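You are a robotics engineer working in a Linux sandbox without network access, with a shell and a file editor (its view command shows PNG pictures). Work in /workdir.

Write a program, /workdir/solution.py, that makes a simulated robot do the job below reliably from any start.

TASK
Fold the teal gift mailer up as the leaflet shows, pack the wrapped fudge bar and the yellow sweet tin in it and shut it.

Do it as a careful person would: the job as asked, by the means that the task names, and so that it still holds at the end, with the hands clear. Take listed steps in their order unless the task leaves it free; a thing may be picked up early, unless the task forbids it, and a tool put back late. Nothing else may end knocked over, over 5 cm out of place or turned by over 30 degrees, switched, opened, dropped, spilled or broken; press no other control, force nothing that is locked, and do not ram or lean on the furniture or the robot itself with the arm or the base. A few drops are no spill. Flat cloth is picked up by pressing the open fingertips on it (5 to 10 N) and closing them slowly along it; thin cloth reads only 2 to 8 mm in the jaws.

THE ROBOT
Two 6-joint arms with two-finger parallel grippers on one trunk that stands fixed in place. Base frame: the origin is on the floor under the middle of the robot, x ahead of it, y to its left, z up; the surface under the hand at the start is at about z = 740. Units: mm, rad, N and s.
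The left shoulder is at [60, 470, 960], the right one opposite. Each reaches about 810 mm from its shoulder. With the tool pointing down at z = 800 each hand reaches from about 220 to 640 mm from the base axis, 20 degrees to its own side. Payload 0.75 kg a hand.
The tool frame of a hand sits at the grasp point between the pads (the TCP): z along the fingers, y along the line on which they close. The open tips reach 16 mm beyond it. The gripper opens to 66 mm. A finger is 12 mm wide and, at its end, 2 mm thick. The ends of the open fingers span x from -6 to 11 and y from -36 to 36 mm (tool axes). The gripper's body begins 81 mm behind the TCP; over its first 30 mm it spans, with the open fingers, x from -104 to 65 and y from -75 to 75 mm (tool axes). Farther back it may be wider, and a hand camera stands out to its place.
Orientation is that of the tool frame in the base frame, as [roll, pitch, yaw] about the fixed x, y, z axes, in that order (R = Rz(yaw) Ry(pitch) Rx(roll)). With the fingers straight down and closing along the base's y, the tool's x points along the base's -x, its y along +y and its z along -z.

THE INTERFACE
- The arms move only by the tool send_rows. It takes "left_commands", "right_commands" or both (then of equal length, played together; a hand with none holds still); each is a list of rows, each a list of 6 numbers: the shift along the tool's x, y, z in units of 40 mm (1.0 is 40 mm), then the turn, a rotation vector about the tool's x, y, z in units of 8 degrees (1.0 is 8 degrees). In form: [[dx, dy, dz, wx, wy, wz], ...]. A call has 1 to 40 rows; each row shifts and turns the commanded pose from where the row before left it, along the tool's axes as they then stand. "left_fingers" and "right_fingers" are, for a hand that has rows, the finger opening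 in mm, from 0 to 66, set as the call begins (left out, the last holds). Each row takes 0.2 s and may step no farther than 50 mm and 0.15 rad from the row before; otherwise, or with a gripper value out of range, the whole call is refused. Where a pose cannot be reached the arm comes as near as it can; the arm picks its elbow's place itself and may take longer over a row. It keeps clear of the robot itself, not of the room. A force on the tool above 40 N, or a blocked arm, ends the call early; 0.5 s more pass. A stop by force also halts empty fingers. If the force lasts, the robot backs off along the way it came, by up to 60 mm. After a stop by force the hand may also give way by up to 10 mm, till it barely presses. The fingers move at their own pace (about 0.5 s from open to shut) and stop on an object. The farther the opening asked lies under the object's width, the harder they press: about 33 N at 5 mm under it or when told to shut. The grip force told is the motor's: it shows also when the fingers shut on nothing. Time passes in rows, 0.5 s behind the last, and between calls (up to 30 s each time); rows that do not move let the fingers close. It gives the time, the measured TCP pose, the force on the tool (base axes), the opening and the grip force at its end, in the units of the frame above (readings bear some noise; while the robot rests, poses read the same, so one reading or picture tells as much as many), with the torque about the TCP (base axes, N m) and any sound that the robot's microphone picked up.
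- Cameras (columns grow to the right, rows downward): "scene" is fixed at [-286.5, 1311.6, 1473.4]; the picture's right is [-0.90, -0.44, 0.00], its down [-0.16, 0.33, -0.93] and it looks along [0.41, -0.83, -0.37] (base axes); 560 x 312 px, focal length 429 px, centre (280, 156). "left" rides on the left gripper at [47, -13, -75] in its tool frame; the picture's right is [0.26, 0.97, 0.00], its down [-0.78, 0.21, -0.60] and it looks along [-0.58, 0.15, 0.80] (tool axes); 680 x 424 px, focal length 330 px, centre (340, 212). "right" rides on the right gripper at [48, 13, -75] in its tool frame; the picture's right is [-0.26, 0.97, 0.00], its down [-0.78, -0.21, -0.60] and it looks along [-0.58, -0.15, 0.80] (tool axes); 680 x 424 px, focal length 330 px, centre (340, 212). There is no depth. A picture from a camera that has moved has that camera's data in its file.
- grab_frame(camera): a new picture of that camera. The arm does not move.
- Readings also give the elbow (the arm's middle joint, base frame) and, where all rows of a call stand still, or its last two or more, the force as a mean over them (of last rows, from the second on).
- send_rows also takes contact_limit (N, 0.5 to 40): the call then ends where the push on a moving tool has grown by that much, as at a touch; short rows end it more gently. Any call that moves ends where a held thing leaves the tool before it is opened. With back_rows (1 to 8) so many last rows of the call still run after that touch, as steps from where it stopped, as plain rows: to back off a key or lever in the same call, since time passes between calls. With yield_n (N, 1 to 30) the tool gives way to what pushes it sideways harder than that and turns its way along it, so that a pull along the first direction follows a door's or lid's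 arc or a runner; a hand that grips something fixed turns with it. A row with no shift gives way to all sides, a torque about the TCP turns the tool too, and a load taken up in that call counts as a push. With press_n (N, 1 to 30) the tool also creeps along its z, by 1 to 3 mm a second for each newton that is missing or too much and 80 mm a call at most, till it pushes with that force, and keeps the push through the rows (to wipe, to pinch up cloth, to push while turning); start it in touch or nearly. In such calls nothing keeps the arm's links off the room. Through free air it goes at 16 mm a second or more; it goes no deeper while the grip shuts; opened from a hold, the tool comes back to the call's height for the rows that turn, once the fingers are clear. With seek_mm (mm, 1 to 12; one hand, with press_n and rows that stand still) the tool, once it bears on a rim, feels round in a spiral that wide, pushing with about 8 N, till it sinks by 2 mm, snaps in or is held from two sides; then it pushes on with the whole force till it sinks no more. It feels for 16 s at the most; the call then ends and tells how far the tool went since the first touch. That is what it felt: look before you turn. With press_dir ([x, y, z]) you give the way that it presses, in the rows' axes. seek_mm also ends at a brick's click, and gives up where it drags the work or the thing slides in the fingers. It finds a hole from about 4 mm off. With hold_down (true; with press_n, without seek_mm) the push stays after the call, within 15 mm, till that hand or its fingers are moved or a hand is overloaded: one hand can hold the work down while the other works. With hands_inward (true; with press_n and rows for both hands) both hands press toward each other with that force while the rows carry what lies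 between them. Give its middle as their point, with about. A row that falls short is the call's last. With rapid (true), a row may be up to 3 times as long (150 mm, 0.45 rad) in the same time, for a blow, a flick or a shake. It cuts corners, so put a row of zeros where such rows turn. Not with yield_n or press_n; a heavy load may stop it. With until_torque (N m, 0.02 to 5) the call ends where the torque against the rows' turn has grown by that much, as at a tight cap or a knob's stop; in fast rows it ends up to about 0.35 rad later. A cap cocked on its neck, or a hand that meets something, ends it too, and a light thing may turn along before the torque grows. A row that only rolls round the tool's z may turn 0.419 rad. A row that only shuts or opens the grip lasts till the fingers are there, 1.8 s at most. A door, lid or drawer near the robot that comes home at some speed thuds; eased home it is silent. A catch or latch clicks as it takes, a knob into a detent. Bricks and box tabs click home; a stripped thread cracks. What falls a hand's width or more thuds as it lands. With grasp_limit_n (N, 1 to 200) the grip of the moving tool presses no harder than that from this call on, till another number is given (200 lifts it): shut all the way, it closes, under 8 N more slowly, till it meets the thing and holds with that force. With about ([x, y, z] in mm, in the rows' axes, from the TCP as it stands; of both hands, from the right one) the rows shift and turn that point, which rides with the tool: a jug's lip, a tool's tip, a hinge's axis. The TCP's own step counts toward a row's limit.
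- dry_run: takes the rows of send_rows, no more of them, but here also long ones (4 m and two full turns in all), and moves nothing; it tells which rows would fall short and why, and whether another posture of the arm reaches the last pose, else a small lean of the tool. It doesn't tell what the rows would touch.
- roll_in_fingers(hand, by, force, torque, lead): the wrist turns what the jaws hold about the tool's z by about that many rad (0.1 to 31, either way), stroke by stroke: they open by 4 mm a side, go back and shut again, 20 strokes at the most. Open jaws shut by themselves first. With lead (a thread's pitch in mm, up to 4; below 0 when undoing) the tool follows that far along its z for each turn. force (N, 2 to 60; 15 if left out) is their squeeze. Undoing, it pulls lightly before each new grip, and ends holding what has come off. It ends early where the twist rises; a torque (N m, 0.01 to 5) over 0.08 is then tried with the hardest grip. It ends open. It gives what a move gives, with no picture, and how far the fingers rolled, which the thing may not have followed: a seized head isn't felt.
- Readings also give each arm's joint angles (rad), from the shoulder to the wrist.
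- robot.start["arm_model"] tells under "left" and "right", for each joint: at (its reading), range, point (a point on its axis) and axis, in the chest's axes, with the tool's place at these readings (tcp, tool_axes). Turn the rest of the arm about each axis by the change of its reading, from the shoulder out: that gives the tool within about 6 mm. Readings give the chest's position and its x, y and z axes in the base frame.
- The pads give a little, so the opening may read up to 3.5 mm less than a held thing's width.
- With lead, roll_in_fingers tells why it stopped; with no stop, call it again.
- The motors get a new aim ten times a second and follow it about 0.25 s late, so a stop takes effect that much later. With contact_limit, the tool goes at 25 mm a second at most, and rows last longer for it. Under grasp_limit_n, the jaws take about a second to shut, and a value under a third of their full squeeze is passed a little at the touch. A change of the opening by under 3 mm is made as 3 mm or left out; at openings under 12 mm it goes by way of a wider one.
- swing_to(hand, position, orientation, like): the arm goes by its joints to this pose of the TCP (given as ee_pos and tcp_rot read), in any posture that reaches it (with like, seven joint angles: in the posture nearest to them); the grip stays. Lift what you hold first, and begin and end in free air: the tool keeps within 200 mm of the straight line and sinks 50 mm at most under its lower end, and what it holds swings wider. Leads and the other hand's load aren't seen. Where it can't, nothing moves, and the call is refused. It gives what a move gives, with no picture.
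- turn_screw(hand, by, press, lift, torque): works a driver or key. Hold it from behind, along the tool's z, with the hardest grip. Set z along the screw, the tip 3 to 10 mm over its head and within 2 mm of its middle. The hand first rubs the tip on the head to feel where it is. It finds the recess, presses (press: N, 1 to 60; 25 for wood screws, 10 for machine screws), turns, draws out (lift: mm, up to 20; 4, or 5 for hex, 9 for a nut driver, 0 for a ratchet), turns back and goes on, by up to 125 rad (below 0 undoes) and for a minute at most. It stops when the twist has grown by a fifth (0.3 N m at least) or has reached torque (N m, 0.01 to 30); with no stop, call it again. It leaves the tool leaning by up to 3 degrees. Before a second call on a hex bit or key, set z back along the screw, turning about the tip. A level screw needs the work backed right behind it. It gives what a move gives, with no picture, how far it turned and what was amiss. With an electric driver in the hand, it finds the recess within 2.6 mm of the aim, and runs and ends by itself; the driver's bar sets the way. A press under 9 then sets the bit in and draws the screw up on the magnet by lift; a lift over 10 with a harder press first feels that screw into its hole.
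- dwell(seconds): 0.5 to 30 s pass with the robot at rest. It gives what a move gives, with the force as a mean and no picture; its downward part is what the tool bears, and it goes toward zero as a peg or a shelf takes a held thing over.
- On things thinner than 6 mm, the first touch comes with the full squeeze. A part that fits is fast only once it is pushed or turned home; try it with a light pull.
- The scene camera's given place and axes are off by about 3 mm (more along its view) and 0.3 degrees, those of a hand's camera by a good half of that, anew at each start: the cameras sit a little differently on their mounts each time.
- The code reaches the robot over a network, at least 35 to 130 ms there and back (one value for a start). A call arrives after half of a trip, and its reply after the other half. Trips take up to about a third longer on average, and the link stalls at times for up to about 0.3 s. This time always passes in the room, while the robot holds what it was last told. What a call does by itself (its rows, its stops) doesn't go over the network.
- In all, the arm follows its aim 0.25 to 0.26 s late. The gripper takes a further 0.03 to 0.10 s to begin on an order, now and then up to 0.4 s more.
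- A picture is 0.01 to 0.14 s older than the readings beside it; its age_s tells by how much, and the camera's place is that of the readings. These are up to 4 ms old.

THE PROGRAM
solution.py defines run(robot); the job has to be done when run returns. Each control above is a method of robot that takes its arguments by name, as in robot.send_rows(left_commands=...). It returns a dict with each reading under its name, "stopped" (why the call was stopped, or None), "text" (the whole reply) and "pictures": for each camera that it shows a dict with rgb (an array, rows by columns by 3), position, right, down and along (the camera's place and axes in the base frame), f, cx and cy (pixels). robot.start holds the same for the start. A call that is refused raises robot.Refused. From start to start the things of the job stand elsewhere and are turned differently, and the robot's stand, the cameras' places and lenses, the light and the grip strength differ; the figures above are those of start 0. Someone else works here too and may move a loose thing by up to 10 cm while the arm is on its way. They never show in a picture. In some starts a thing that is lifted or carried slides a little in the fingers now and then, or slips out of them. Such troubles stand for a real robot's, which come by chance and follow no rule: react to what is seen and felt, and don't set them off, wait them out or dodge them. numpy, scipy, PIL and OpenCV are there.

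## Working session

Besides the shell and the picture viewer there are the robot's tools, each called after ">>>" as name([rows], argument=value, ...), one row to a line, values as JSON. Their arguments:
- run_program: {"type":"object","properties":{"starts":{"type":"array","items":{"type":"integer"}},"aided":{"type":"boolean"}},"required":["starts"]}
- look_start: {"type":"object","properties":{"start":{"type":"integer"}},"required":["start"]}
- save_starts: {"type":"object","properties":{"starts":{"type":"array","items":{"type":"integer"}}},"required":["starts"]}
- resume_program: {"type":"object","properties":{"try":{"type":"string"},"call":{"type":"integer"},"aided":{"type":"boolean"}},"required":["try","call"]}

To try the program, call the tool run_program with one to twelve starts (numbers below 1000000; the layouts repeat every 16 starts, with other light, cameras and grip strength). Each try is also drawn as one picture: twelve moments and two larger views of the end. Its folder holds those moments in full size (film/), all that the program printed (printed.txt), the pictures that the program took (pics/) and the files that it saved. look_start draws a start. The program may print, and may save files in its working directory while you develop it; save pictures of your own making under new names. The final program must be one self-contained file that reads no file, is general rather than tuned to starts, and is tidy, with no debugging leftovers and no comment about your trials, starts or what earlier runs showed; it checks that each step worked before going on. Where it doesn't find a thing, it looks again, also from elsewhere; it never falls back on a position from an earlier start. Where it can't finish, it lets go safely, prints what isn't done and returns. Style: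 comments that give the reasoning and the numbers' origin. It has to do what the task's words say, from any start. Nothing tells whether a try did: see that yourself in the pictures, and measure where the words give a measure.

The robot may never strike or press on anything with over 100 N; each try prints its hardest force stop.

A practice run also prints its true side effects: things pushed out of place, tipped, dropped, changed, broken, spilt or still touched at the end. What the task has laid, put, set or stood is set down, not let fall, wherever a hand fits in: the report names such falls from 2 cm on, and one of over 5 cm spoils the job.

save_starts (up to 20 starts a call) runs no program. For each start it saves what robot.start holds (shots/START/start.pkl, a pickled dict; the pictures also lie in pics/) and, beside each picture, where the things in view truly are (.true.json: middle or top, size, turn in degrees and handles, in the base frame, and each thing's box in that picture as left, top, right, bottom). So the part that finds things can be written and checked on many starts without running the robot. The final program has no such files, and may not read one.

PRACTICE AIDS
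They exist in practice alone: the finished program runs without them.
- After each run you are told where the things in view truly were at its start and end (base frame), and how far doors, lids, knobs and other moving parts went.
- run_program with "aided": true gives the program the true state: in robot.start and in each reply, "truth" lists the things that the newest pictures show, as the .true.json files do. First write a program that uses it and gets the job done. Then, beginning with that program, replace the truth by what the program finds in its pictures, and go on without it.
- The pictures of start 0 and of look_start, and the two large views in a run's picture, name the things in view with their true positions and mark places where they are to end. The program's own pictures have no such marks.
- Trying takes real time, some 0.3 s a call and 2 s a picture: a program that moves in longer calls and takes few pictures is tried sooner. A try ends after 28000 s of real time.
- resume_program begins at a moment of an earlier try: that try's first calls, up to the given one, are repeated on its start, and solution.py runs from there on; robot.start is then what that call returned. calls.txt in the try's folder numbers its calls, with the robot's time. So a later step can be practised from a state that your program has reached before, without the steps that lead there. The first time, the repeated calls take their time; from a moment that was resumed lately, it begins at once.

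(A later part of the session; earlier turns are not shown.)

```bash
cd /workdir && cat src/a_base.py src/b_motion.py src/d_survey.py
```

```text
"""Fold the teal gift mailer, pack the sweet tin and the fudge bar in it, and shut it.

The arms are soft and read some degrees off, so they are first calibrated on the flat blank, whose
outline is known. From then on the mailer is kept as a model of hinged panels. Each step plans its
moves on that model, fits the model to new pictures, and is done again if a panel is not where the
leaflet wants it. Units are mm, N and degrees; joint angles are in rad.
"""
import re
from collections import namedtuple
from contextlib import suppress

import cv2
import numpy as np
from scipy import ndimage as ndi
from scipy.linalg import block_diag
from scipy.optimize import least_squares
from scipy.spatial.transform import Rotation

TABLE = 740.0                        # height of the work top, from the task sheet
UP = np.array([0.0, 0.0, 1.0])
DOWN = np.diag([-1.0, 1.0, -1.0])    # fingers straight down, closing along the base's y
TIP = np.array([3.3, 0.0, 16.0])     # middle of the two fingertip edges in the tool frame
JOINTS = [0, 1, 3, 4, 5, 6]          # the third of the seven readings is a dummy


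class Failed(Exception):
    """A step that could not be brought to its end."""


def vec(*a):
    return np.array(a, float)


def unit(v):
    return np.asarray(v, float) / np.linalg.norm(v)


def rot(w):
    """Rotation matrix of a rotation vector."""
    t = np.sqrt(w[0] * w[0] + w[1] * w[1] + w[2] * w[2])
    if t < 1e-12:
        return np.eye(3)
    x, y, z = w[0] / t, w[1] / t, w[2] / t
    k = np.array([[0, -z, y], [z, 0, -x], [-y, x, 0]])
    return np.eye(3) + np.sin(t) * k + (1 - np.cos(t)) * k @ k


def rotvec(m):
    return Rotation.from_matrix(m).as_rotvec()


def rx(deg):
    return rot((np.radians(deg), 0, 0))


def ry(deg):
    return rot((0, np.radians(deg), 0))


def rz(deg):
    return rot((0, 0, np.radians(deg)))


def sind(deg):
    return np.sin(np.radians(deg))


def cosd(deg):
    return np.cos(np.radians(deg))


def steps(first, last):
    """Angles from first to last, at most 5 degrees apart."""
    return np.linspace(first, last, int(np.ceil(abs(last - first) / 5)) + 1)


class Pose:
    """A rigid frame: origin p and axes R (columns)."""

    def __init__(self, p, R):
        self.p, self.R = np.array(p, float), np.array(R, float)

    def __matmul__(self, other):
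        if isinstance(other, Pose):
            return Pose(self.R @ other.p + self.p, self.R @ other.R)
        return np.asarray(other, float) @ self.R.T + self.p

    def inv(self):
        return Pose(-self.R.T @ self.p, self.R.T)

    def moved(self, d):
        return Pose(self.p + d, self.R)

    def about(self, pivot, turn):
        """This pose, turned about the origin of a pivot frame by a rotation given in that frame."""
        return Pose(pivot.p, pivot.R @ turn) @ pivot.inv() @ self

    def toward(self, other, u):
        return Pose(self.p + (other.p - self.p) * u, self.R @ rot(rotvec(self.R.T @ other.R) * u))

    def gap(self, other):
        """Distance in mm and angle in rad to another pose."""
        return np.linalg.norm(other.p - self.p), np.linalg.norm(rotvec(self.R.T @ other.R))

    def yaw(self):
        return np.degrees(np.arctan2(self.R[1, 0], self.R[0, 0]))


def flat(x, y, yaw):
    """A frame that lies on the work top."""
    return Pose((x, y, TABLE), rz(yaw))


def backed(pose, distance):
    """A tool pose drawn back along its fingers."""
    return pose.moved(-pose.R[:, 2] * distance)


class Chain:
    """Kinematics of one arm, from robot.start["arm_model"]."""

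    def __init__(self, start, name):
        m = start["arm_model"][name]
        chest = Pose(start["chest position"], np.array(start["chest axes"]).T)
        self.at = np.array(m["at"])[JOINTS]
        self.range = np.array(m["range"])[JOINTS]
        self.point = chest @ np.array(m["point"])[JOINTS]
        self.axis = np.array([unit(chest.R @ a) for a in np.array(m["axis"])[JOINTS]])
        axes = Rotation.from_matrix(np.array(m["tool_axes"]).T).as_matrix()
        self.tool = chest @ Pose(m["tcp"], axes)

    def links(self, q):
        """Tool pose, and a point on and the direction of each joint's axis."""
        R, t, points, axes = np.eye(3), np.zeros(3), [], []
        for point, axis, turn in zip(self.point, self.axis, q - self.at):
            points.append(R @ point + t)
            axes.append(R @ axis)
            step = rot(axis * turn)
            t = R @ (point - step @ point) + t
            R = R @ step
        return Pose(t, R) @ self.tool, np.array(points), np.array(axes)

    def fk(self, q):
        return self.links(q)[0]

    def ik(self, goal, q):
        """Joint angles nearest to q for a tool pose, and the error left (mm; a radian counts as 200)."""
        q = np.array(q, float)
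        for _ in range(40):
            tool, points, axes = self.links(q)
            err = np.r_[goal.p - tool.p, 200 * rotvec(goal.R @ tool.R.T)]
            if np.linalg.norm(err) < 0.05:
                break
            jac = np.vstack([np.cross(axes, tool.p - points).T, 200 * axes.T])
            step = np.linalg.solve(jac.T @ jac + 25 * np.eye(6), jac.T @ err)
            q = np.clip(q + step * min(1, 0.3 / np.abs(step).max()), *self.range.T)
        return q, np.linalg.norm(err)

    def gravity(self, q):
        """Rough gravity torque at each joint (N m); link masses typical of such an arm."""
        tool, pts, axes = self.links(q)
        mass = vec(0.8, 0.35, 0.4, 0.2, 0.7)
        middle = np.vstack([(pts[1:5] + pts[2:6]) / 2, tool @ (-8, 0, -95)])
        out = np.zeros(6)
        for j in range(1, 6):
            lever = (mass[j - 1:, None] * (middle[j - 1:] - pts[j])).sum(0) / 1000
            out[j] = np.cross(lever, -9.81 * UP) @ axes[j]
        return out


# ---------------------------------------------------------------- moving the arms

STIFFNESS = vec(90, 265, 240, 40, 95, 20)     # N m/rad of each joint: reported torque over its lag


class Hand:
    """One arm: its calibration, its commanded pose and its soft joints.

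    All poses outside this class are true poses of the fingertips' middle (TIP).
    """

    def __init__(self, start, name):
        self.name, self.side = name, 1 if name == "left" else -1
        self.chain = Chain(start, name)
        self.zero = np.zeros(6)              # true joint angle minus its reading
        self.shift = np.zeros(3)             # error of the arm's foot
        # the joints' range less a margin, and off the stretched elbow and the straight wrist
        low, high = self.chain.range.T
        self.easy = np.maximum(low + 0.1, vec(-9, -9, 0.6, -9, 0.35, -9)), high - 0.1
        self.q = self.chain.at.copy()
        self.read(start)
        self.command = self.reading
        pic = start["pictures"][name]
        self.lens = dict(f=pic["f"], cx=pic["cx"], cy=pic["cy"], size=pic["rgb"].shape[:2])
        self.mount0 = self.reading.inv() @ camera_pose(pic)
        self.mount = self.mount0             # camera in the tool frame
        # A joint rests short of its command by sag + friction, both growing with its
        # load (rad, and rad per N m): typical lags in free air, refined in learn().
        self.sag, self.sag_load = np.zeros(6), vec(0, -2.3, -3.0, -8.0, -4.0, 0) / 1000
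        self.friction = vec(5.0, 3.0, 2.0, 3.0, 2.0, 5.0) / 1000
        self.friction_load = vec(0, 1.2, 1.4, 0, 0, 0) / 1000
        self.way = np.zeros(6)               # the side of its friction each joint stands on
        self.aim = self.q.copy()             # the joint readings last aimed at
        self.sent = []                       # command and aim after each row of the last call
        self.holds = None                    # its unloaded pose while it grips the mailer

    def read(self, reply):
        n = self.name
        axes = Rotation.from_euler("xyz", reply[n + "_tcp_rot"]).as_matrix()
        self.reading = Pose(reply[n + "_ee_pos"], axes)
        self.q = self.chain.ik(self.reading, np.array(reply[n + "_joint angles"])[JOINTS])[0]
        self.opening, self.grip_force = reply[n + "_opening"], reply[n + "_grip_force"]
        self.force = np.array(reply[n + "_ft_force"])

    def tool(self, q=None):
        return self.chain.fk((self.q if q is None else q) + self.zero).moved(self.shift)

    def tip(self, q=None):
        tool = self.tool(q)
        return Pose(tool @ TIP, tool.R)

    def goal(self):
        return self.tip(self.aim)

    def camera(self, q=None):
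        return self.tool(q) @ self.mount

    def joints_for(self, tip, near):
        q, err = self.chain.ik(Pose(tip @ -TIP - self.shift, tip.R), near + self.zero)
        return q - self.zero, err + 100 * max(0.4 - q[2], 0)      # a nearly straight elbow may flip over

    def solve(self, tip):
        """Joint readings for a pose, in the usual posture: elbow up, wrist bent downward."""
        wrist = tip @ (0, 0, -216) - self.chain.point[1]       # the arm model's wrist lies 200 behind the TCP
        waist = -self.side * np.arctan2(wrist[1], wrist[0])
        seed = vec(waist, 0.4, 1.2, 0, 1.5, 0)
        start = self.chain.fk(seed)
        roll = (start.R.T @ tip.R)[:2, 0]
        seed[5] = np.arctan2(roll[1], roll[0]) * np.sign(start.R[:, 2] @ self.chain.links(seed)[2][5])
        q, err = self.joints_for(tip, seed)
        if abs(q[5]) > 2.8:                  # at the end of the roll: the other way round
            q, err = min((q, err), self.joints_for(tip, q * (1, 1, 1, 1, 1, -1)), key=lambda found: found[1])
        return q, err

    def reaches(self, tip):
        q, err = self.solve(tip)
        return err < 0.5 and (self.easy[0] < q).all() and (q < self.easy[1]).all()

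    def loaded(self, tip, force, point=None):
        """Where to send the fingertips so that, held up at tip, they push with this force (at a point)."""
        q = self.joints_for(tip, self.aim)[0]
        _, points, axes = self.chain.links(q + self.zero)
        levers = ((tip.p if point is None else point) - self.shift - points) / 1000
        return self.tip(q + np.cross(axes, levers) @ force / STIFFNESS)

    def lag(self, q):
        """How far each joint's command has to lead it: for its sag, and either way for its friction."""
        load = self.chain.gravity(q)
        return self.sag + self.sag_load * load, self.friction + self.friction_load * np.abs(load)

    def joint_path(self, path):
        qs = [self.aim]
        for pose in path:
            q, err = self.joints_for(pose, qs[-1])
            if err > 3:
                raise Failed("the %s hand cannot reach %s" % (self.name, np.round(pose.p)))
            qs.append(q)
        return qs[1:]

    def rows(self, qs):
        """Rows that take the arm through a list of joint readings, leading each joint by its lag."""
        rows, self.sent = [], []
        for q in qs:
            # the lead changes sides over 2 mrad of travel, so that a resting joint is not shaken
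            self.way = np.clip(self.way + (q - self.aim) / 0.001, -1, 1)
            sag, friction = self.lag(q)
            step = self.command.inv() @ self.chain.fk(q + sag + self.way * friction)
            turn = rotvec(step.R)
            # a row may step 50 mm and 0.15 rad, in units of 40 mm and 8 degrees
            scale = min(1, 48 / max(np.linalg.norm(step.p), 1e-6), 0.145 / max(np.linalg.norm(turn), 1e-6))
            rows.append([float(v) for v in np.r_[step.p / 40, turn / np.radians(8)] * scale])
            self.command, self.aim = self.command @ Pose(step.p * scale, rot(turn * scale)), q
            self.sent.append((self.command, q))
        return rows

    def learn(self):
        """After a move through free air, the part of a joint's lag that friction cannot explain is sag."""
        if np.abs(self.aim - self.q).max() < 0.15 and np.linalg.norm(self.force) < 18:     # friction reads up to 15 N
            friction = self.lag(self.q)[1]
            lead = self.way * friction + np.clip(self.aim - self.q, -0.02, 0.02)
            self.way = np.clip(lead / friction, -1, 1)
            self.sag += 0.7 * (lead - self.way * friction)

    def error(self):
        return self.tip().p - self.goal().p


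def camera_pose(pic):
    axes = np.array([pic["right"], pic["down"], pic["along"]]).T
    return Pose(pic["position"], Rotation.from_matrix(axes).as_matrix())


def efforts(hand, keys):
    """Running length of a list of key poses, in mm; a radian of the tool or of a joint counts as 250."""
    q, out = hand.aim, [0.0]
    for a, b in zip(keys, keys[1:]):
        new = hand.joints_for(b, q)[0]
        shift, turn = a.gap(b)
        out.append(out[-1] + max(shift, 250 * turn, 250 * np.abs(new - q).max(), 1e-3))
        q = new
    return np.array(out)


def sample(keys, effort, count):
    """count poses along a list of key poses, evenly spaced in effort, without the first."""
    out = []
    for e in np.linspace(0, effort[-1], count + 1)[1:]:
        i = min(np.searchsorted(effort, e), len(keys) - 1)
        out.append(keys[i - 1].toward(keys[i], (e - effort[i - 1]) / (effort[i] - effort[i - 1])))
    return out


class Rig:
    """Both arms and the cameras."""

    def __init__(self, robot):
        self.robot = robot
        self.left, self.right = Hand(robot.start, "left"), Hand(robot.start, "right")
        self.hands = (self.left, self.right)
        self.clicks = 0                      # heard so far
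        self.box = None                      # the mailer, as last seen or folded
        self.things = {}                     # where the fudge bar and the tin were last seen

    def other(self, hand):
        return self.left if hand is self.right else self.right

    def take(self, reply):
        self.clicks += reply["text"].count("click")
        for hand in self.hands:
            hand.read(reply)
        return reply

    def move(self, paths, speed=150, fingers=None, free=False, rest=0, **options):
        """Take hands along their key poses ({hand: [pose, ...]}), together, at speed mm/s.

        With free, the hands touch nothing, so what they lag by is learned as sag. rest adds so many still rows.
        """
        keys = {h: [h.goal()] + ([p] if isinstance(p, Pose) else list(p)) for h, p in paths.items()}
        effort = {h: efforts(h, ks) for h, ks in keys.items()}
        count = int(np.ceil(max(e[-1] for e in effort.values()) / (0.2 * speed)))      # a row takes 0.2 s
        poses = {h: sample(ks, effort[h], count) + [ks[-1]] * rest for h, ks in keys.items()}
        todo, slips = count + rest, 0
        while todo > 0:
            joints = {h: h.joint_path(p[-todo:][:40]) for h, p in poses.items()}      # 40 rows fit in a call
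            args = {h.name + "_commands": h.rows(qs) for h, qs in joints.items()}
            args.update({h.name + "_fingers": float(w) for h, w in (fingers or {}).items()})
            reply = self.take(self.robot.send_rows(**args, **options))
            stop, short = reply["stopped"], re.search(r"(\w+) hand out of reach.*?row (\d+)", reply["text"])
            if short and not stop:
                # That row was the call's last, and the hand's command is where it got to.
                for hand in poses:
                    hand.command, hand.aim = hand.sent[int(short[2]) - 1]
                    if hand.name == short[1]:
                        hand.command, hand.aim = hand.chain.fk(hand.q + hand.lag(hand.q)[0]), hand.q.copy()
                raise Failed("the %s hand fell short" % short[1])
            if not stop:
                todo -= 40
                continue
            # After any stop the robot takes the measured poses of both hands as their commands.
            for hand in self.hands:
                poses.setdefault(hand, [hand.goal()] * todo)
                hand.command, hand.aim, hand.way = hand.reading, hand.q.copy(), np.zeros(6)
            # Card that slides out of half-shut jaws is no reason to halt; callers check what they carry.
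            slips += 1
            if "left the tool" not in stop or slips > 3:
                raise Failed("the move was stopped by a force")
            todo = max(todo - int(re.search(r"\d+", stop).group()) + 1, 1)
        for hand in paths if free else ():
            hand.learn()

    def place(self, paths, speed=150, fingers=None, within=1.2):
        """Move through free air and end within so many mm of the goal."""
        sag = {h: h.sag.copy() for h in paths}
        self.move(paths, speed, fingers, free=True, rest=1)
        for _ in range(3):
            off = {h: np.linalg.norm(h.error()) for h in paths if np.linalg.norm(h.error()) > within}
            if not off:
                break
            goals = {h: h.goal() for h in off}
            for hand in off:
                hand.aim = hand.q.copy()
            self.move(goals, 40, free=True)
            # a hand that gets no nearer is not sagging: it is held up by something
            if any(np.linalg.norm(h.error()) > max(7, 0.7 * off[h]) for h in off):
                for hand in paths:
                    hand.sag = sag[hand]
                raise Failed("a hand was held up on its way")

    def grip(self, fingers, rows, **options):
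        self.move({h: h.goal() for h in fingers}, fingers=fingers, rest=rows - 1, **options)

    def dwell(self, seconds):
        self.take(self.robot.dwell(seconds=seconds))

    def look(self, hand):
        """A picture from a hand's camera, with the joint readings it was taken at."""
        pic = dict(self.robot.grab_frame(camera=hand.name)["pictures"][hand.name])
        reading = camera_pose(pic) @ hand.mount0.inv()
        pic.update(hand.lens, hand=hand, q=hand.chain.ik(reading, hand.q)[0], opening=hand.opening)
        return pic


# ---------------------------------------------------------------- finding the blank, calibrating the arms

AIRSPACE = (250, -270, 860), (450, 330, 1050)     # for looking round: clear of the platform and the leaflet


def parked(hand):
    """Out of the other hand's way, high enough for the lid and the leaflet."""
    return Pose((300, hand.side * 300 - 80, 1030), DOWN)


def viewpoint(hand, target, R, distance):
    """The fingertip pose with axes R whose camera looks at target from so far."""
    camera = target - R @ hand.mount.R[:, 2] * distance
    return Pose(camera + R @ (TIP - hand.mount.p), R)


def overlook(hand, target, distance, yaw=0):
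    """The steepest view of target that the arm reaches."""
    for pitch in range(30, -41, -10):
        pose = viewpoint(hand, target, rz(yaw) @ ry(pitch) @ DOWN, distance)
        pose.p = np.clip(pose.p, *AIRSPACE)
        if hand.reaches(pose):
            break
    return pose


def find_blank(rig):
    """A first idea of where the blank lies: the scene camera tells the right hand where to look."""
    scene = rig.robot.start["pictures"]["scene"]
    guess, _ = search_blank(scene, camera_pose(scene))
    spots = [vec(380, y, TABLE) for y in (-150, 0, -280)]      # a sweep over the table, if that fails
    for spot in ([guess @ (40, 0, 0)] if guess else []) + spots:
        pose = overlook(rig.right, spot, 370)
        travel(rig, {rig.left: parked(rig.left), rig.right: pose}, rest=2)
        pic = rig.look(rig.right)
        found, score = search_blank(pic, rig.right.camera(pic["q"]))
        if score < 5 and card_and_wood(pic)[0].sum() > 25000:     # half of the blank, at this distance
            return found
    raise Failed("the mailer was not found")


def plan_views(hand, target, count):
    """Joint angles of the views of target that together tell the most about the arm's errors."""
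    options = []
    for yaw in range(-105, 106, 30):
        for pitch in (-25, 0, 25, 50):
            for roll in (-40, -15, 15, 40):
                R = rz(yaw) @ ry(pitch) @ rx(roll) @ DOWN
                pose = viewpoint(hand, target, R, 270)
                pose.p = np.clip(pose.p, *AIRSPACE)
                camera = Pose(pose @ -TIP, R) @ hand.mount
                sight = (target - camera.p) @ camera.R
                # the target within 18 degrees of the picture's middle, and seen from at least 38 above the table
                if sight[2] < 0.95 * np.linalg.norm(sight) or unit(target - camera.p)[2] > -0.62:
                    continue
                q = hand.solve(pose)[0]
                wrist = hand.chain.links(q)[1][4]
                if hand.reaches(pose) and abs(q[3]) < 1.7 and abs(q[5]) < 2.6 and wrist[2] > 950:
                    options.append((q, view_jacobian(hand, q, target)))
    knowledge, chosen = np.eye(14), []
    while options and len(chosen) < count:
        best = int(np.argmax([np.linalg.slogdet(knowledge + jac.T @ jac)[1] for _, jac in options]))
        q, jac = options.pop(best)
        knowledge += jac.T @ jac
        chosen.append(q)
    tour = [hand.aim]
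    while chosen:
        tour.append(chosen.pop(int(np.argmin([np.abs(q - tour[-1]).max() for q in chosen]))))
    return tour[1:]


def view_jacobian(hand, q, target):
    """How each of an arm's errors shifts (mm) and turns (0.3 degrees) the target in the camera's eyes."""
    tool, points, axes = hand.chain.links(q)
    eye, none = tool @ hand.mount.p, np.zeros(3)
    columns = [np.r_[np.cross(a, target - p), a] for p, a in zip(points, axes)]
    columns += [np.r_[a, none] for a in tool.R.T] + [np.r_[np.cross(a, target - eye), a] for a in tool.R.T]
    columns += [np.r_[a, none] for a in np.eye(3)[:2]]
    return np.array(columns).T * ERROR_SPREAD * np.repeat([1, 200], 3)[:, None]


def survey(rig):
    """Calibrate both arms on the flat blank, from seven views each, and note where it lies."""
    for _ in range(3):
        blank, views = find_blank(rig), []
        for hand in (rig.right, rig.left):
            other = rig.other(hand)
            travel(rig, {other: parked(other)})
            for q in plan_views(hand, blank @ (35, 0, 0), 7):
                travel(rig, {hand: hand.tip(q)}, rest=3)
                pic = rig.look(hand)
                camera = hand.camera(pic["q"])
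                view = view_of_blank(pic, blank.inv() @ camera)
                if view is None:                         # it may have been moved
                    found = search_blank(pic, camera)[0]
                    view = found and view_of_blank(pic, found.inv() @ camera)
                    blank = found if view else blank
                if view:
                    views.append((pic, *view))
        if all(sum(v[0]["hand"] is h for v in views) >= 5 for h in rig.hands):
            blank, misfit_per_view = calibrate(rig.hands, views)
            if misfit_per_view < 20:                     # about 6 when all is well
                rig.box = Mailer(blank)
                return
    raise Failed("the arms could not be calibrated on the blank")
```

```bash
cd /workdir && cat src/g_sight.py src/f_route.py
```

```text
# ---------------------------------------------------------------- seeing the half-folded mailer
# The hinged model is laid over a picture and moved till its outline lies on the teal card's.
# Its state is x, y, yaw and the angle of each hinge.

def panel_rims(step=4.0):
    """Points along all panels' outlines, the outward direction at each, and its panel's number."""
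    rows = []
    for k, (_, _, _, outline) in enumerate(PANELS.values()):
        turn = np.sign(np.cross(outline, np.roll(outline, -1, 0))[:, 2].sum())
        for a, b in zip(outline, np.roll(outline, -1, 0)):
            along = unit(b - a)
            rows += [(*a + along * u, *np.cross(along, UP) * turn, k)
                     for u in np.arange(2, np.linalg.norm(b - a) - 1.9, step)]
    rows = np.array(rows)
    return rows[:, :3], rows[:, 3:6], rows[:, 6].astype(int)


def carried_by(name):
    return [name] + carried_by(PANELS[name][0]) if name else []


RIM, RIM_OUT, RIM_PANEL = panel_rims()
CORNERS = np.vstack([panel[3] for panel in PANELS.values()])
CORNER_PANEL = np.repeat(np.arange(len(PANELS)), [len(panel[3]) for panel in PANELS.values()])
CREASE, CREASE_AXIS = np.array([(crease, np.cross(out, UP)) for _, crease, out, _ in PANELS.values()]).swapaxes(0, 1)
MOVES = np.array([[hinge in carried_by(name) for hinge in HINGES] for name in PANELS])
CAMERA_SPREAD = np.full(6, 1.0)      # what calibration leaves of a camera's error, in the units of nudged()
POOR_FIT = 0.03                      # share of unexplained pixels; a true fit leaves under 0.01


def state_of(box):
    return np.r_[box.pose.p[:2], box.pose.yaw(), [box.angles[name] for name in HINGES]]


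def mailer_of(x):
    return Mailer(flat(*x[:3]), dict(zip(HINGES, x[3:])))


def on_faces(points, panel, frames, eye):
    """Where points of the blank's middle plane lie on the face that their panel turns to the eye."""
    p, R = frames
    side = np.sign(((eye - p) * R[:, :, 2]).sum(1) - CARD / 2)
    return np.einsum("nij,nj->ni", R[panel], points) + (p + R[:, :, 2] * side[:, None] * CARD / 2)[panel]


def at_pixels(image, uv, outside=0):
    return cv2.remap(image, np.atleast_2d(uv.astype("f4")).reshape(len(uv), -1, 2), None, cv2.INTER_LINEAR,
                     borderValue=outside).reshape(uv.shape[:-1] + image.shape[2:])


class View:
    """What a camera sees, or would see, from one pose; both grippers hide part of it."""

    def __init__(self, pic, camera, fingers, other):
        self.pic, self.camera, self.hidden = pic, camera, fingers.astype("u1")
        centres, radii = other
        for uv, depth, radius in zip(*project(centres, camera, pic), radii):
            if depth > radius:
                cv2.circle(self.hidden, uv.astype(int).tolist(), int(pic["f"] * (radius + 4) / depth), 1, -1)

    def develop(self):
        """Sort the picture into card, clearly not card, and too dark or hidden to tell."""
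        self.soft = cv2.GaussianBlur(self.pic["rgb"].astype("f4"), (0, 0), 0.9)
        teal, bright, seen = tealness(self.soft), self.soft.max(-1), self.hidden == 0
        self.card, self.clear = (teal > 0.22) & (bright > 22) & seen, (teal < 0.04) & (bright > 50) & seen
        self.votes = cv2.resize(self.clear.astype("f4") - self.card, None, fx=0.25, fy=0.25, interpolation=cv2.INTER_AREA)
        return self

    def shadow(self, frames, camera, shrink=1):
        """The pixels that the model covers."""
        uv = project(on_faces(CORNERS, CORNER_PANEL, frames, camera.p), camera, self.pic)[0]
        uv = np.clip(((uv + 0.5) / shrink - 0.5) * 16, -1e5, 1e5).astype("i4")
        mask = np.zeros(np.array(self.hidden.shape) // shrink, "u1")
        for k in range(len(PANELS)):
            cv2.fillPoly(mask, [uv[CORNER_PANEL == k]], 1, shift=4)
        return mask

    def mismatch(self, frames):
        """Pixels of background under the model, less those of card."""
        return 16 * float(self.votes[self.shadow(frames, self.camera, 4) > 0].sum())

    def outline(self, frames, camera):
        """The rim points on the model's outline: pixel, outward direction, and how far each
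        moves that way for a unit of each number of the state and of the camera's nudge."""
        p, R = frames
        points = on_faces(RIM, RIM_PANEL, frames, camera.p)
        outward = np.einsum("nij,nj->ni", R[RIM_PANEL], RIM_OUT)
        uv, depth = project(points, camera, self.pic)
        along = project(points + np.cross(outward, R[RIM_PANEL, :, 2]), camera, self.pic)[0] - uv
        across = along[:, ::-1] * (1, -1) / np.maximum(np.linalg.norm(along, axis=1), 1e-6)[:, None]
        across *= np.sign(((project(points + outward, camera, self.pic)[0] - uv) * across).sum(1))[:, None]
        line = uv[:, None] + across[:, None] * vec(-4, -2, 2.5, 5)[:, None]
        keep = (at_pixels(self.shadow(frames, camera), line) == (1, 1, 0, 0)).all(1)
        keep &= ~at_pixels(self.hidden, line, 1).any(1) & (depth > 50)
        points, uv, depth, across, panel = (a[keep] for a in (points, uv, depth, across, RIM_PANEL))
        middle = (self.pic["cx"], self.pic["cy"])
        pull = np.c_[across * self.pic["f"], -(across * (uv - middle)).sum(1)] @ camera.R.T / depth[:, None]
        moment = np.cross(points, pull)
        axes, creases = np.einsum("nij,nj->ni", R, CREASE_AXIS), np.einsum("nij,nj->ni", R, CREASE) + p
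        axes[0], creases[0] = UP, p[0]
        turns = np.radians(moment @ axes.T + pull @ np.cross(creases, axes).T)
        turns[:, 1:] *= MOVES[panel]
        return uv, across, np.c_[pull[:, :2], turns], -np.c_[pull, np.cross(points - camera.p, pull) / 300]

    def offsets(self, uv, across, reach):
        """How far outward from each pixel the card truly ends; nan where no end is seen within reach."""
        ticks = np.arange(-reach - 3, reach + 3.01, 0.5)
        grid = uv[:, None] + across[:, None] * ticks[:, None]
        line = at_pixels(self.soft, grid)
        teal, colour = tealness(line), line[..., 1:].mean(-1) - line[..., 0]
        # an end: the colour falls most steeply here, with card 3 px before and none 3 px after
        fall = colour[:, 4:-8] - colour[:, 8:-4]
        ends = (teal[:, :-12] > 0.2) & (teal[:, 12:] < 0.06) & (at_pixels(self.hidden, grid, 1)[:, 12:] == 0)
        peak = ends & (fall >= np.roll(fall, 1, 1)) & (fall > np.roll(fall, -1, 1)) & (fall > 10)
        peak[:, [0, -1]] = False
        best = np.argmin(np.where(peak, np.abs(ticks[6:-6]) - fall / 40, np.inf), 1)
        return np.where(peak.any(1), ticks[6:-6][best], np.nan)


def refine(views, x, prior, spread, reaches):
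    """Gauss-Newton steps that lay the outline on the edges seen. Returns the state, the cameras and its spread."""
    size, x = len(x), np.r_[x, np.zeros(6 * len(views))]
    prior, spread = np.r_[prior, np.zeros(6 * len(views))], np.r_[spread, np.tile(CAMERA_SPREAD, len(views))]
    for reach in reaches:
        frames, knowledge, pull = mailer_of(x).frames(), np.diag(spread ** -2), (prior - x) / spread ** 2
        for i, view in enumerate(views):
            own = np.r_[:size, size + 6 * i:size + 6 * i + 6]
            uv, across, by_state, by_camera = view.outline(frames, nudged(view.camera, x[own[size:]]))
            off = view.offsets(uv, across, reach) if len(uv) else np.zeros(0)
            jac, off = np.c_[by_state, by_camera][np.isfinite(off)], off[np.isfinite(off)]
            # errors along one edge go together, so each point counts as 2.5 px; far ones count less
            weight = 1 / 2.5 ** 2 / (1 + (3 * off / reach) ** 2)
            knowledge[np.ix_(own, own)] += jac.T * weight @ jac
            pull[own] += jac.T * weight @ off
        x = x + np.linalg.solve(knowledge, pull)
    cameras = [nudged(view.camera, nudge) for view, nudge in zip(views, x[size:].reshape(-1, 6))]
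    return x[:size], cameras, np.linalg.inv(knowledge)[:size, :size]


def unexplained(views, x, cameras):
    """The share of pixels that speak against a state, leaving out a seam of 3 px along its outline."""
    frames, seam, wrong, right = mailer_of(x).frames(), np.ones((7, 7), "u1"), 0, 1
    for view, camera in zip(views, cameras):
        mask = view.shadow(frames, camera)
        labels = ndi.label(view.card)[0]
        joined = np.isin(labels, np.unique(labels[mask > 0])) & view.card       # not the leaflet's drawings
        solid = cv2.morphologyEx(view.clear.astype("u1"), cv2.MORPH_OPEN, seam)    # nor cut edges and slots
        packed = flat(*x[:3]) @ np.mgrid[-50:51:100, -75:76:150, 0:23:22].reshape(3, -1).T      # nor what is packed
        cv2.fillConvexPoly(solid, cv2.convexHull(project(packed, camera, view.pic)[0].astype("i4")), 0)
        wrong += (cv2.erode(mask, seam) & solid).sum() + (joined & (cv2.dilate(mask, seam) == 0)).sum()
        right += (view.card & (mask > 0)).sum()
    return wrong / (wrong + right)


def fit_mailer(views, guesses, spread):
    """The state that best explains the views, from guesses at it; the first is the likeliest.

    Returns the share of unexplained pixels, the state and its covariance.
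    """
    def mismatch(x):
        frames = mailer_of(x).frames()
        return sum(view.mismatch(frames) for view in views)

    def descend(x):
        for size in (16, 8, 4):
            for k in np.flatnonzero(spread > 4).tolist() * 2:
                x = min((x + np.eye(len(x))[k] * size * u * (0.4 if k == 2 else 1) for u in (0, -1, 1)),
                        key=lambda y: mismatch(y) + 20 * (((y - guesses[0]) / spread) ** 2).sum())
        return x

    def polish(x):
        prior = x if np.hypot(*(x - guesses[0])[:2]) > 40 else guesses[0]
        x, cameras, doubt = refine(views, x, prior, spread, (12, 12, 8, 6, 4, 3, 3))
        return unexplained(views, x, cameras), x, doubt

    best = polish(guesses[0])
    if best[0] > 0.004:                # less than one ear's worth
        rivals = [polish(descend(x)) for x in guesses]
        best = min([best] + rivals, key=lambda found: found[0] + 0.002 * (found is not best))
    if best[0] > POOR_FIT:             # someone may have moved it, by up to 10 cm
        shifts = np.mgrid[-120:121:30, -120:121:30, -40:41:20].reshape(3, -1).T
        seeds = sorted((guesses[0] + np.pad(d, (0, len(HINGES))) for d in shifts), key=mismatch)
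        best = min([best] + [polish(descend(x)) for x in seeds[:3]], key=lambda found: found[0])
    return best


def best_view(rig, hand, doubt, wanted, rival, tried):
    """A new pose whose picture would leave the least doubt about the wanted numbers of the state.

    Card in front of card shows no outline, so it must also tell the model from a rival state.
    """
    frames, other, pic = rig.box.frames(), body(rig.other(hand)), dict(hand.lens, hand=hand, opening=66)
    corners = on_faces(CORNERS, CORNER_PANEL, frames, rig.box.pose.p)
    target, fingers, options = (corners.min(0) + corners.max(0)) / 2, finger_mask(pic), []
    for yaw in np.arange(-110, 31, 35) * hand.side:
        for pitch, roll in (-15, 0), (10, -25), (10, 25), (10, 0), (35, 0):
            pose = viewpoint(hand, target, rz(yaw) @ ry(pitch) @ rx(roll) @ DOWN, 310)      # the blank just fits in
            pose.p[0] = max(pose.p[0], 215)                                                # off the robot's chest
            q = hand.solve(pose)[0]
            camera = hand.camera(q)
            if has_room(rig, hand, pose, 25) and all(np.linalg.norm(camera.p - eye) > 60 for eye in tried):
                view = View(pic, camera, fingers, other)
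                jac = np.hstack(view.outline(frames, camera)[2:]) / 2.5
                knowledge = jac.T @ jac + block_diag(np.linalg.inv(doubt), np.diag(CAMERA_SPREAD ** -2))
                unsure = np.log(np.diag(np.linalg.inv(knowledge))[wanted] + 0.5).sum()
                differs = view.shadow(frames, camera, 4) != view.shadow(rival, camera, 4)
                telling = min(16 * (differs & (view.hidden[::4, ::4] == 0)).sum(), 1500)    # pixels; half an ear is plenty
                options.append((unsure - telling / 300 + np.abs(q - hand.aim).max() / 4, pose))
    if not options:
        raise Failed("the %s hand has no view of the mailer" % hand.name)
    return min(options, key=lambda option: option[0])[1]


def take_view(rig, hand):
    other, pic = rig.other(hand), rig.look(hand)
    return View(pic, hand.camera(pic["q"]), finger_mask(pic), balls(other, other.q, other.opening)).develop()


def inspect(rig, hand, expected=None, likely=True):
    """Look at the mailer after a step that should have brought some panels to the expected angles.

    Updates the model and returns its angles. Without likely, the step was cut short.
    """
    hand = rig.other(hand) if hand.holds else hand
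    expected, other = expected or {}, rig.other(hand)
    before, after = state_of(rig.box), state_of(rig.box.folded(expected))
    changed = [3 + HINGES.index(name) for name in expected]
    # A step shoves the mailer by some 15 mm; a folded panel creeps by a few degrees, a flat one stays flat.
    spread = np.r_[15, 15, 8, np.where(np.abs(after[3:]) < 0.5, 0.3, 3)]
    spread[changed] = 15
    guesses = [after, (after + before) / 2, before][::1 if likely else -1] if expected else [after]
    rig.box, rival = mailer_of(guesses[0]), mailer_of(guesses[-1]).frames()
    if not other.holds:
        attempt(rig, lambda: travel(rig, {other: parked(other)}))
    views, tried, doubt = [], [], np.diag(spread ** 2)
    for _ in range(6):
        pose = best_view(rig, hand, doubt, [0, 1, 2] + changed, rival, tried)
        tried.append(hand.camera(hand.solve(pose)[0]).p)
        if not attempt(rig, lambda: travel(rig, {hand: pose}, {hand: 66}, rest=3)):
            continue
        views = views[-1:] + [take_view(rig, hand)]        # older ones may be from before it was moved
        wrong, x, doubt = fit_mailer(views, guesses, spread)
        if wrong > POOR_FIT:
            doubt = np.diag(spread ** 2)
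            continue
        rig.box, sure = mailer_of(x), np.sqrt(np.diag(doubt))
        if len(views) > 1 or (sure[:3].max() < 2.5 and (sure[changed] < 5).all()):
            return rig.box.angles
    raise Failed("the mailer could not be made out")


# ---------------------------------------------------------------- ways through free air

def block(x, y, z, pose=Pose((0, 0, 0), np.eye(3))):
    """An obstacle: its inverse frame and its lower and upper corner."""
    return (pose.inv(), *np.array([x, y, z], float).T)


FAR = 2000
ROOM = [      # measured in the cameras' pictures, with about 20 mm to spare
    block((-FAR, FAR), (-FAR, FAR), (0, TABLE + 20)),                          # the work top with what lies on it
    block((-FAR, 180), (-FAR, FAR), (0, 850)),                                 # the robot's platform
    block((745, FAR), (-FAR, FAR), (0, FAR)),                                  # the wall
    block((680, FAR), (225, FAR), (0, 885)),                                   # the window sill
    block((0, FAR), (-FAR, -305), (-FAR, 340), Pose((400, 0, TABLE), ry(31))),     # the leaflet's corner
]
FAST = 170                                     # mm/s; 0.136 rad a row where a radian counts as 250 mm
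LEVER = vec(450, 500, 400, 150, 220, 100)      # mm that the hand sweeps for a radian of each joint


def balls(hand, q, opening):
    """Centres and radii of balls that cover a hand and its arm, from the task sheet's measures."""
    tool, joints, _ = hand.chain.links(q + hand.zero)
    parts = [(2, sign * (opening / 2 + y), z, r) for sign in (1, -1)
             for y, z, r in ((1, 11, 6), (4, 0, 8), (8, -16, 13), (12, -36, 19), (16, -60, 26))]
    parts += [(-4, y, -96, 29) for y in (-56, -28, 0, 28, 56)]
    parts += [(0, 0, -145, 40), (0, 0, -200, 40), (-81, 0, -110, 36), (-45, 0, -120, 22)]
    parts += [(53, -13 * hand.side, -86, 20)]
    parts = np.array(parts, float)
    arm = np.vstack([np.linspace(joints[4], joints[2], 7)[1:], np.linspace(joints[2], joints[1], 5)[1:-1]])
    return np.vstack([tool @ parts[:, :3], arm]) + hand.shift, np.r_[parts[:, 3], [35] * len(arm)]


def body(hand):
    """The balls of an arm where it is told to be."""
    return balls(hand, hand.aim, hand.opening)


def obstacles(box):
    """The room and the mailer's panels, as arrays for clearance()."""
    blocks = list(ROOM)
    for name in PANELS if box else ():
        outline = PANELS[name][3]
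        blocks.append((box.frame(name).inv(), outline.min(0), outline.max(0)))
    return [np.array(column) for column in zip(*((b.R, b.p, lo, hi) for b, lo, hi in blocks))]


def apart(own, other):
    """The least distance between two arms' balls."""
    return (np.linalg.norm(own[0][:, None] - other[0], axis=2) - own[1][:, None] - other[1]).min()


def clearance(own, blocks, other):
    """The least distance of an arm's balls from the blocks and from the other arm's balls."""
    centres, radii = own
    R, p, lo, hi = blocks
    local = R @ centres.T + p[..., None]
    outside = np.maximum(lo[..., None] - local, local - hi[..., None])
    distance = np.linalg.norm(np.maximum(outside, 0), axis=1) + np.minimum(outside.max(1), 0)
    return min((distance - radii).min(), apart(own, other) - 10)


def has_room(rig, hand, tip, margin):
    """Whether the open hand reaches a pose with a margin to everything."""
    return hand.reaches(tip) and clearance(
        balls(hand, hand.solve(tip)[0], 66), obstacles(rig.box), body(rig.other(hand))) > margin


def route(rig, hand, tip, opening, widening=0.12):
    """Key poses to tip that keep a margin from everything: a random tree search in joint space.

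    At its ends the way may be as tight as they are; from there it has to widen at the given rate.
    """
    goal, err = hand.solve(tip)
    if err > 3:
        raise Failed("the %s hand cannot reach %s" % (hand.name, np.round(tip.p)))
    blocks, other = obstacles(rig.box), body(rig.other(hand))
    ends = np.array([hand.aim, goal])
    margin = 25 if rig.box else 50            # till the mailer is found, the arms are not calibrated either
    room = np.array([clearance(balls(hand, q, opening), blocks, other) for q in ends])

    def length(d):
        return np.linalg.norm(d * LEVER, axis=-1)

    def linked(a, b):
        for u in random.permutation(np.linspace(0, 1, int(length(b - a) / 15) + 2)[1:]):
            q = a + (b - a) * u
            needed = min(margin, *(room - 2 + widening * length(ends - q)))
            if clearance(balls(hand, q, opening), blocks, other) < needed:
                return False
        return True

    def nearest(tree, q):
        return tree[int(np.argmin(length(np.array([way[-1] for way in tree]) - q)))]

    random = np.random.default_rng(0)
    trees, found = [[[q]] for q in ends], linked(*ends) and list(ends)
    for i in range(0 if found else 3000):
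        q = ends[0] + (ends[1] - ends[0]) * random.uniform(-0.1, 1.1)
        q = np.clip(q + random.normal(size=6) * vec(0.4, 0.35, 0.45, 0.4, 0.4, 0.5), *hand.easy)
        way = nearest(trees[i % 2], q)
        q = way[-1] + (q - way[-1]) * min(1, random.uniform(30, 200) / length(q - way[-1]))
        if linked(way[-1], q):
            trees[i % 2].append(way + [q])
            rest = nearest(trees[1 - i % 2], q)
            if linked(q, rest[-1]):
                found = (way + [q] + rest[::-1])[::1 - 2 * (i % 2)]
                break
    if not found and widening > 0.03:         # out of a narrow spot, the hand has to skim along the card
        return route(rig, hand, tip, opening, 0.03)
    if not found:
        raise Failed("no free way for the %s hand" % hand.name)
    poses = []
    while len(found) > 1:                     # cut the corners that can be cut
        last = next(k for k in range(len(found) - 1, 0, -1) if k == 1 or linked(found[0], found[k]))
        count = int(np.abs(found[last] - found[0]).max() / 0.08) + 2
        poses += [hand.tip(q) for q in np.linspace(found[0], found[last], count)[1:]]
        found = found[last:]
    return poses[:-1] + [tip]


def travel(rig, poses, fingers=None, rest=1):
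    """Through free air to {hand: pose}, one hand after the other; an idle hand that is in the way is parked."""
    fingers = fingers or {}

    def blocked(hand):
        other = rig.other(hand)
        return apart(balls(hand, hand.solve(poses[hand])[0], 66), balls(other, other.aim, 66)) < 40

    order = sorted(poses, key=blocked)
    first = rig.other(order[0])
    if blocked(order[0]) and not first.holds:
        rig.move({first: route(rig, first, parked(first), first.opening)}, FAST, free=True)
    for hand in order:
        opening = {hand: fingers[hand]} if hand in fingers else {}
        if not opening and max(hand.goal().gap(poses[hand])) < 0.1:
            continue
        way = route(rig, hand, poses[hand], max([hand.opening, *opening.values()]))
        rig.move({hand: way}, FAST, opening, free=True, rest=rest)


def park(rig):
    travel(rig, {hand: parked(hand) for hand in rig.hands})


def back_off(rig, hand):
    """After trouble: take the load off, set down what is carried, open a little and draw back."""
    rig.move({hand: hand.tip()}, 60)
    # only the bar and the tin are over 30 wide; they are lowered till the hand lags by 5 mm, which is a few N
    while hand.grip_force > 1.5 and hand.opening > 30 and hand.error()[2] < 5 and hand.tip().p[2] > TABLE + 8:
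        rig.move({hand: hand.goal().moved(-UP * 4)}, 40, rest=1)
    rig.grip({hand: min(hand.opening + 14, 66)}, 2, grasp_limit_n=200)
    hand.holds = None
    for distance in (80, 40):
        if hand.reaches(backed(hand.goal(), distance)) and hand.goal().p[2] < TABLE + 200:
            rig.move({hand: backed(hand.goal(), distance).moved(UP * 10)}, 80)
            break


def withdraw(rig, hands):
    """Back off with each hand, whatever becomes of the other."""
    for hand in hands:
        with suppress(Failed):
            back_off(rig, hand)


def attempt(rig, *actions):
    """Do actions in turn and tell whether they ran to their end; if not, hands that hold nothing are drawn back."""
    try:
        for action in actions:
            action()
    except Failed:
        withdraw(rig, [hand for hand in rig.hands if not hand.holds])
        return False
    return True
```

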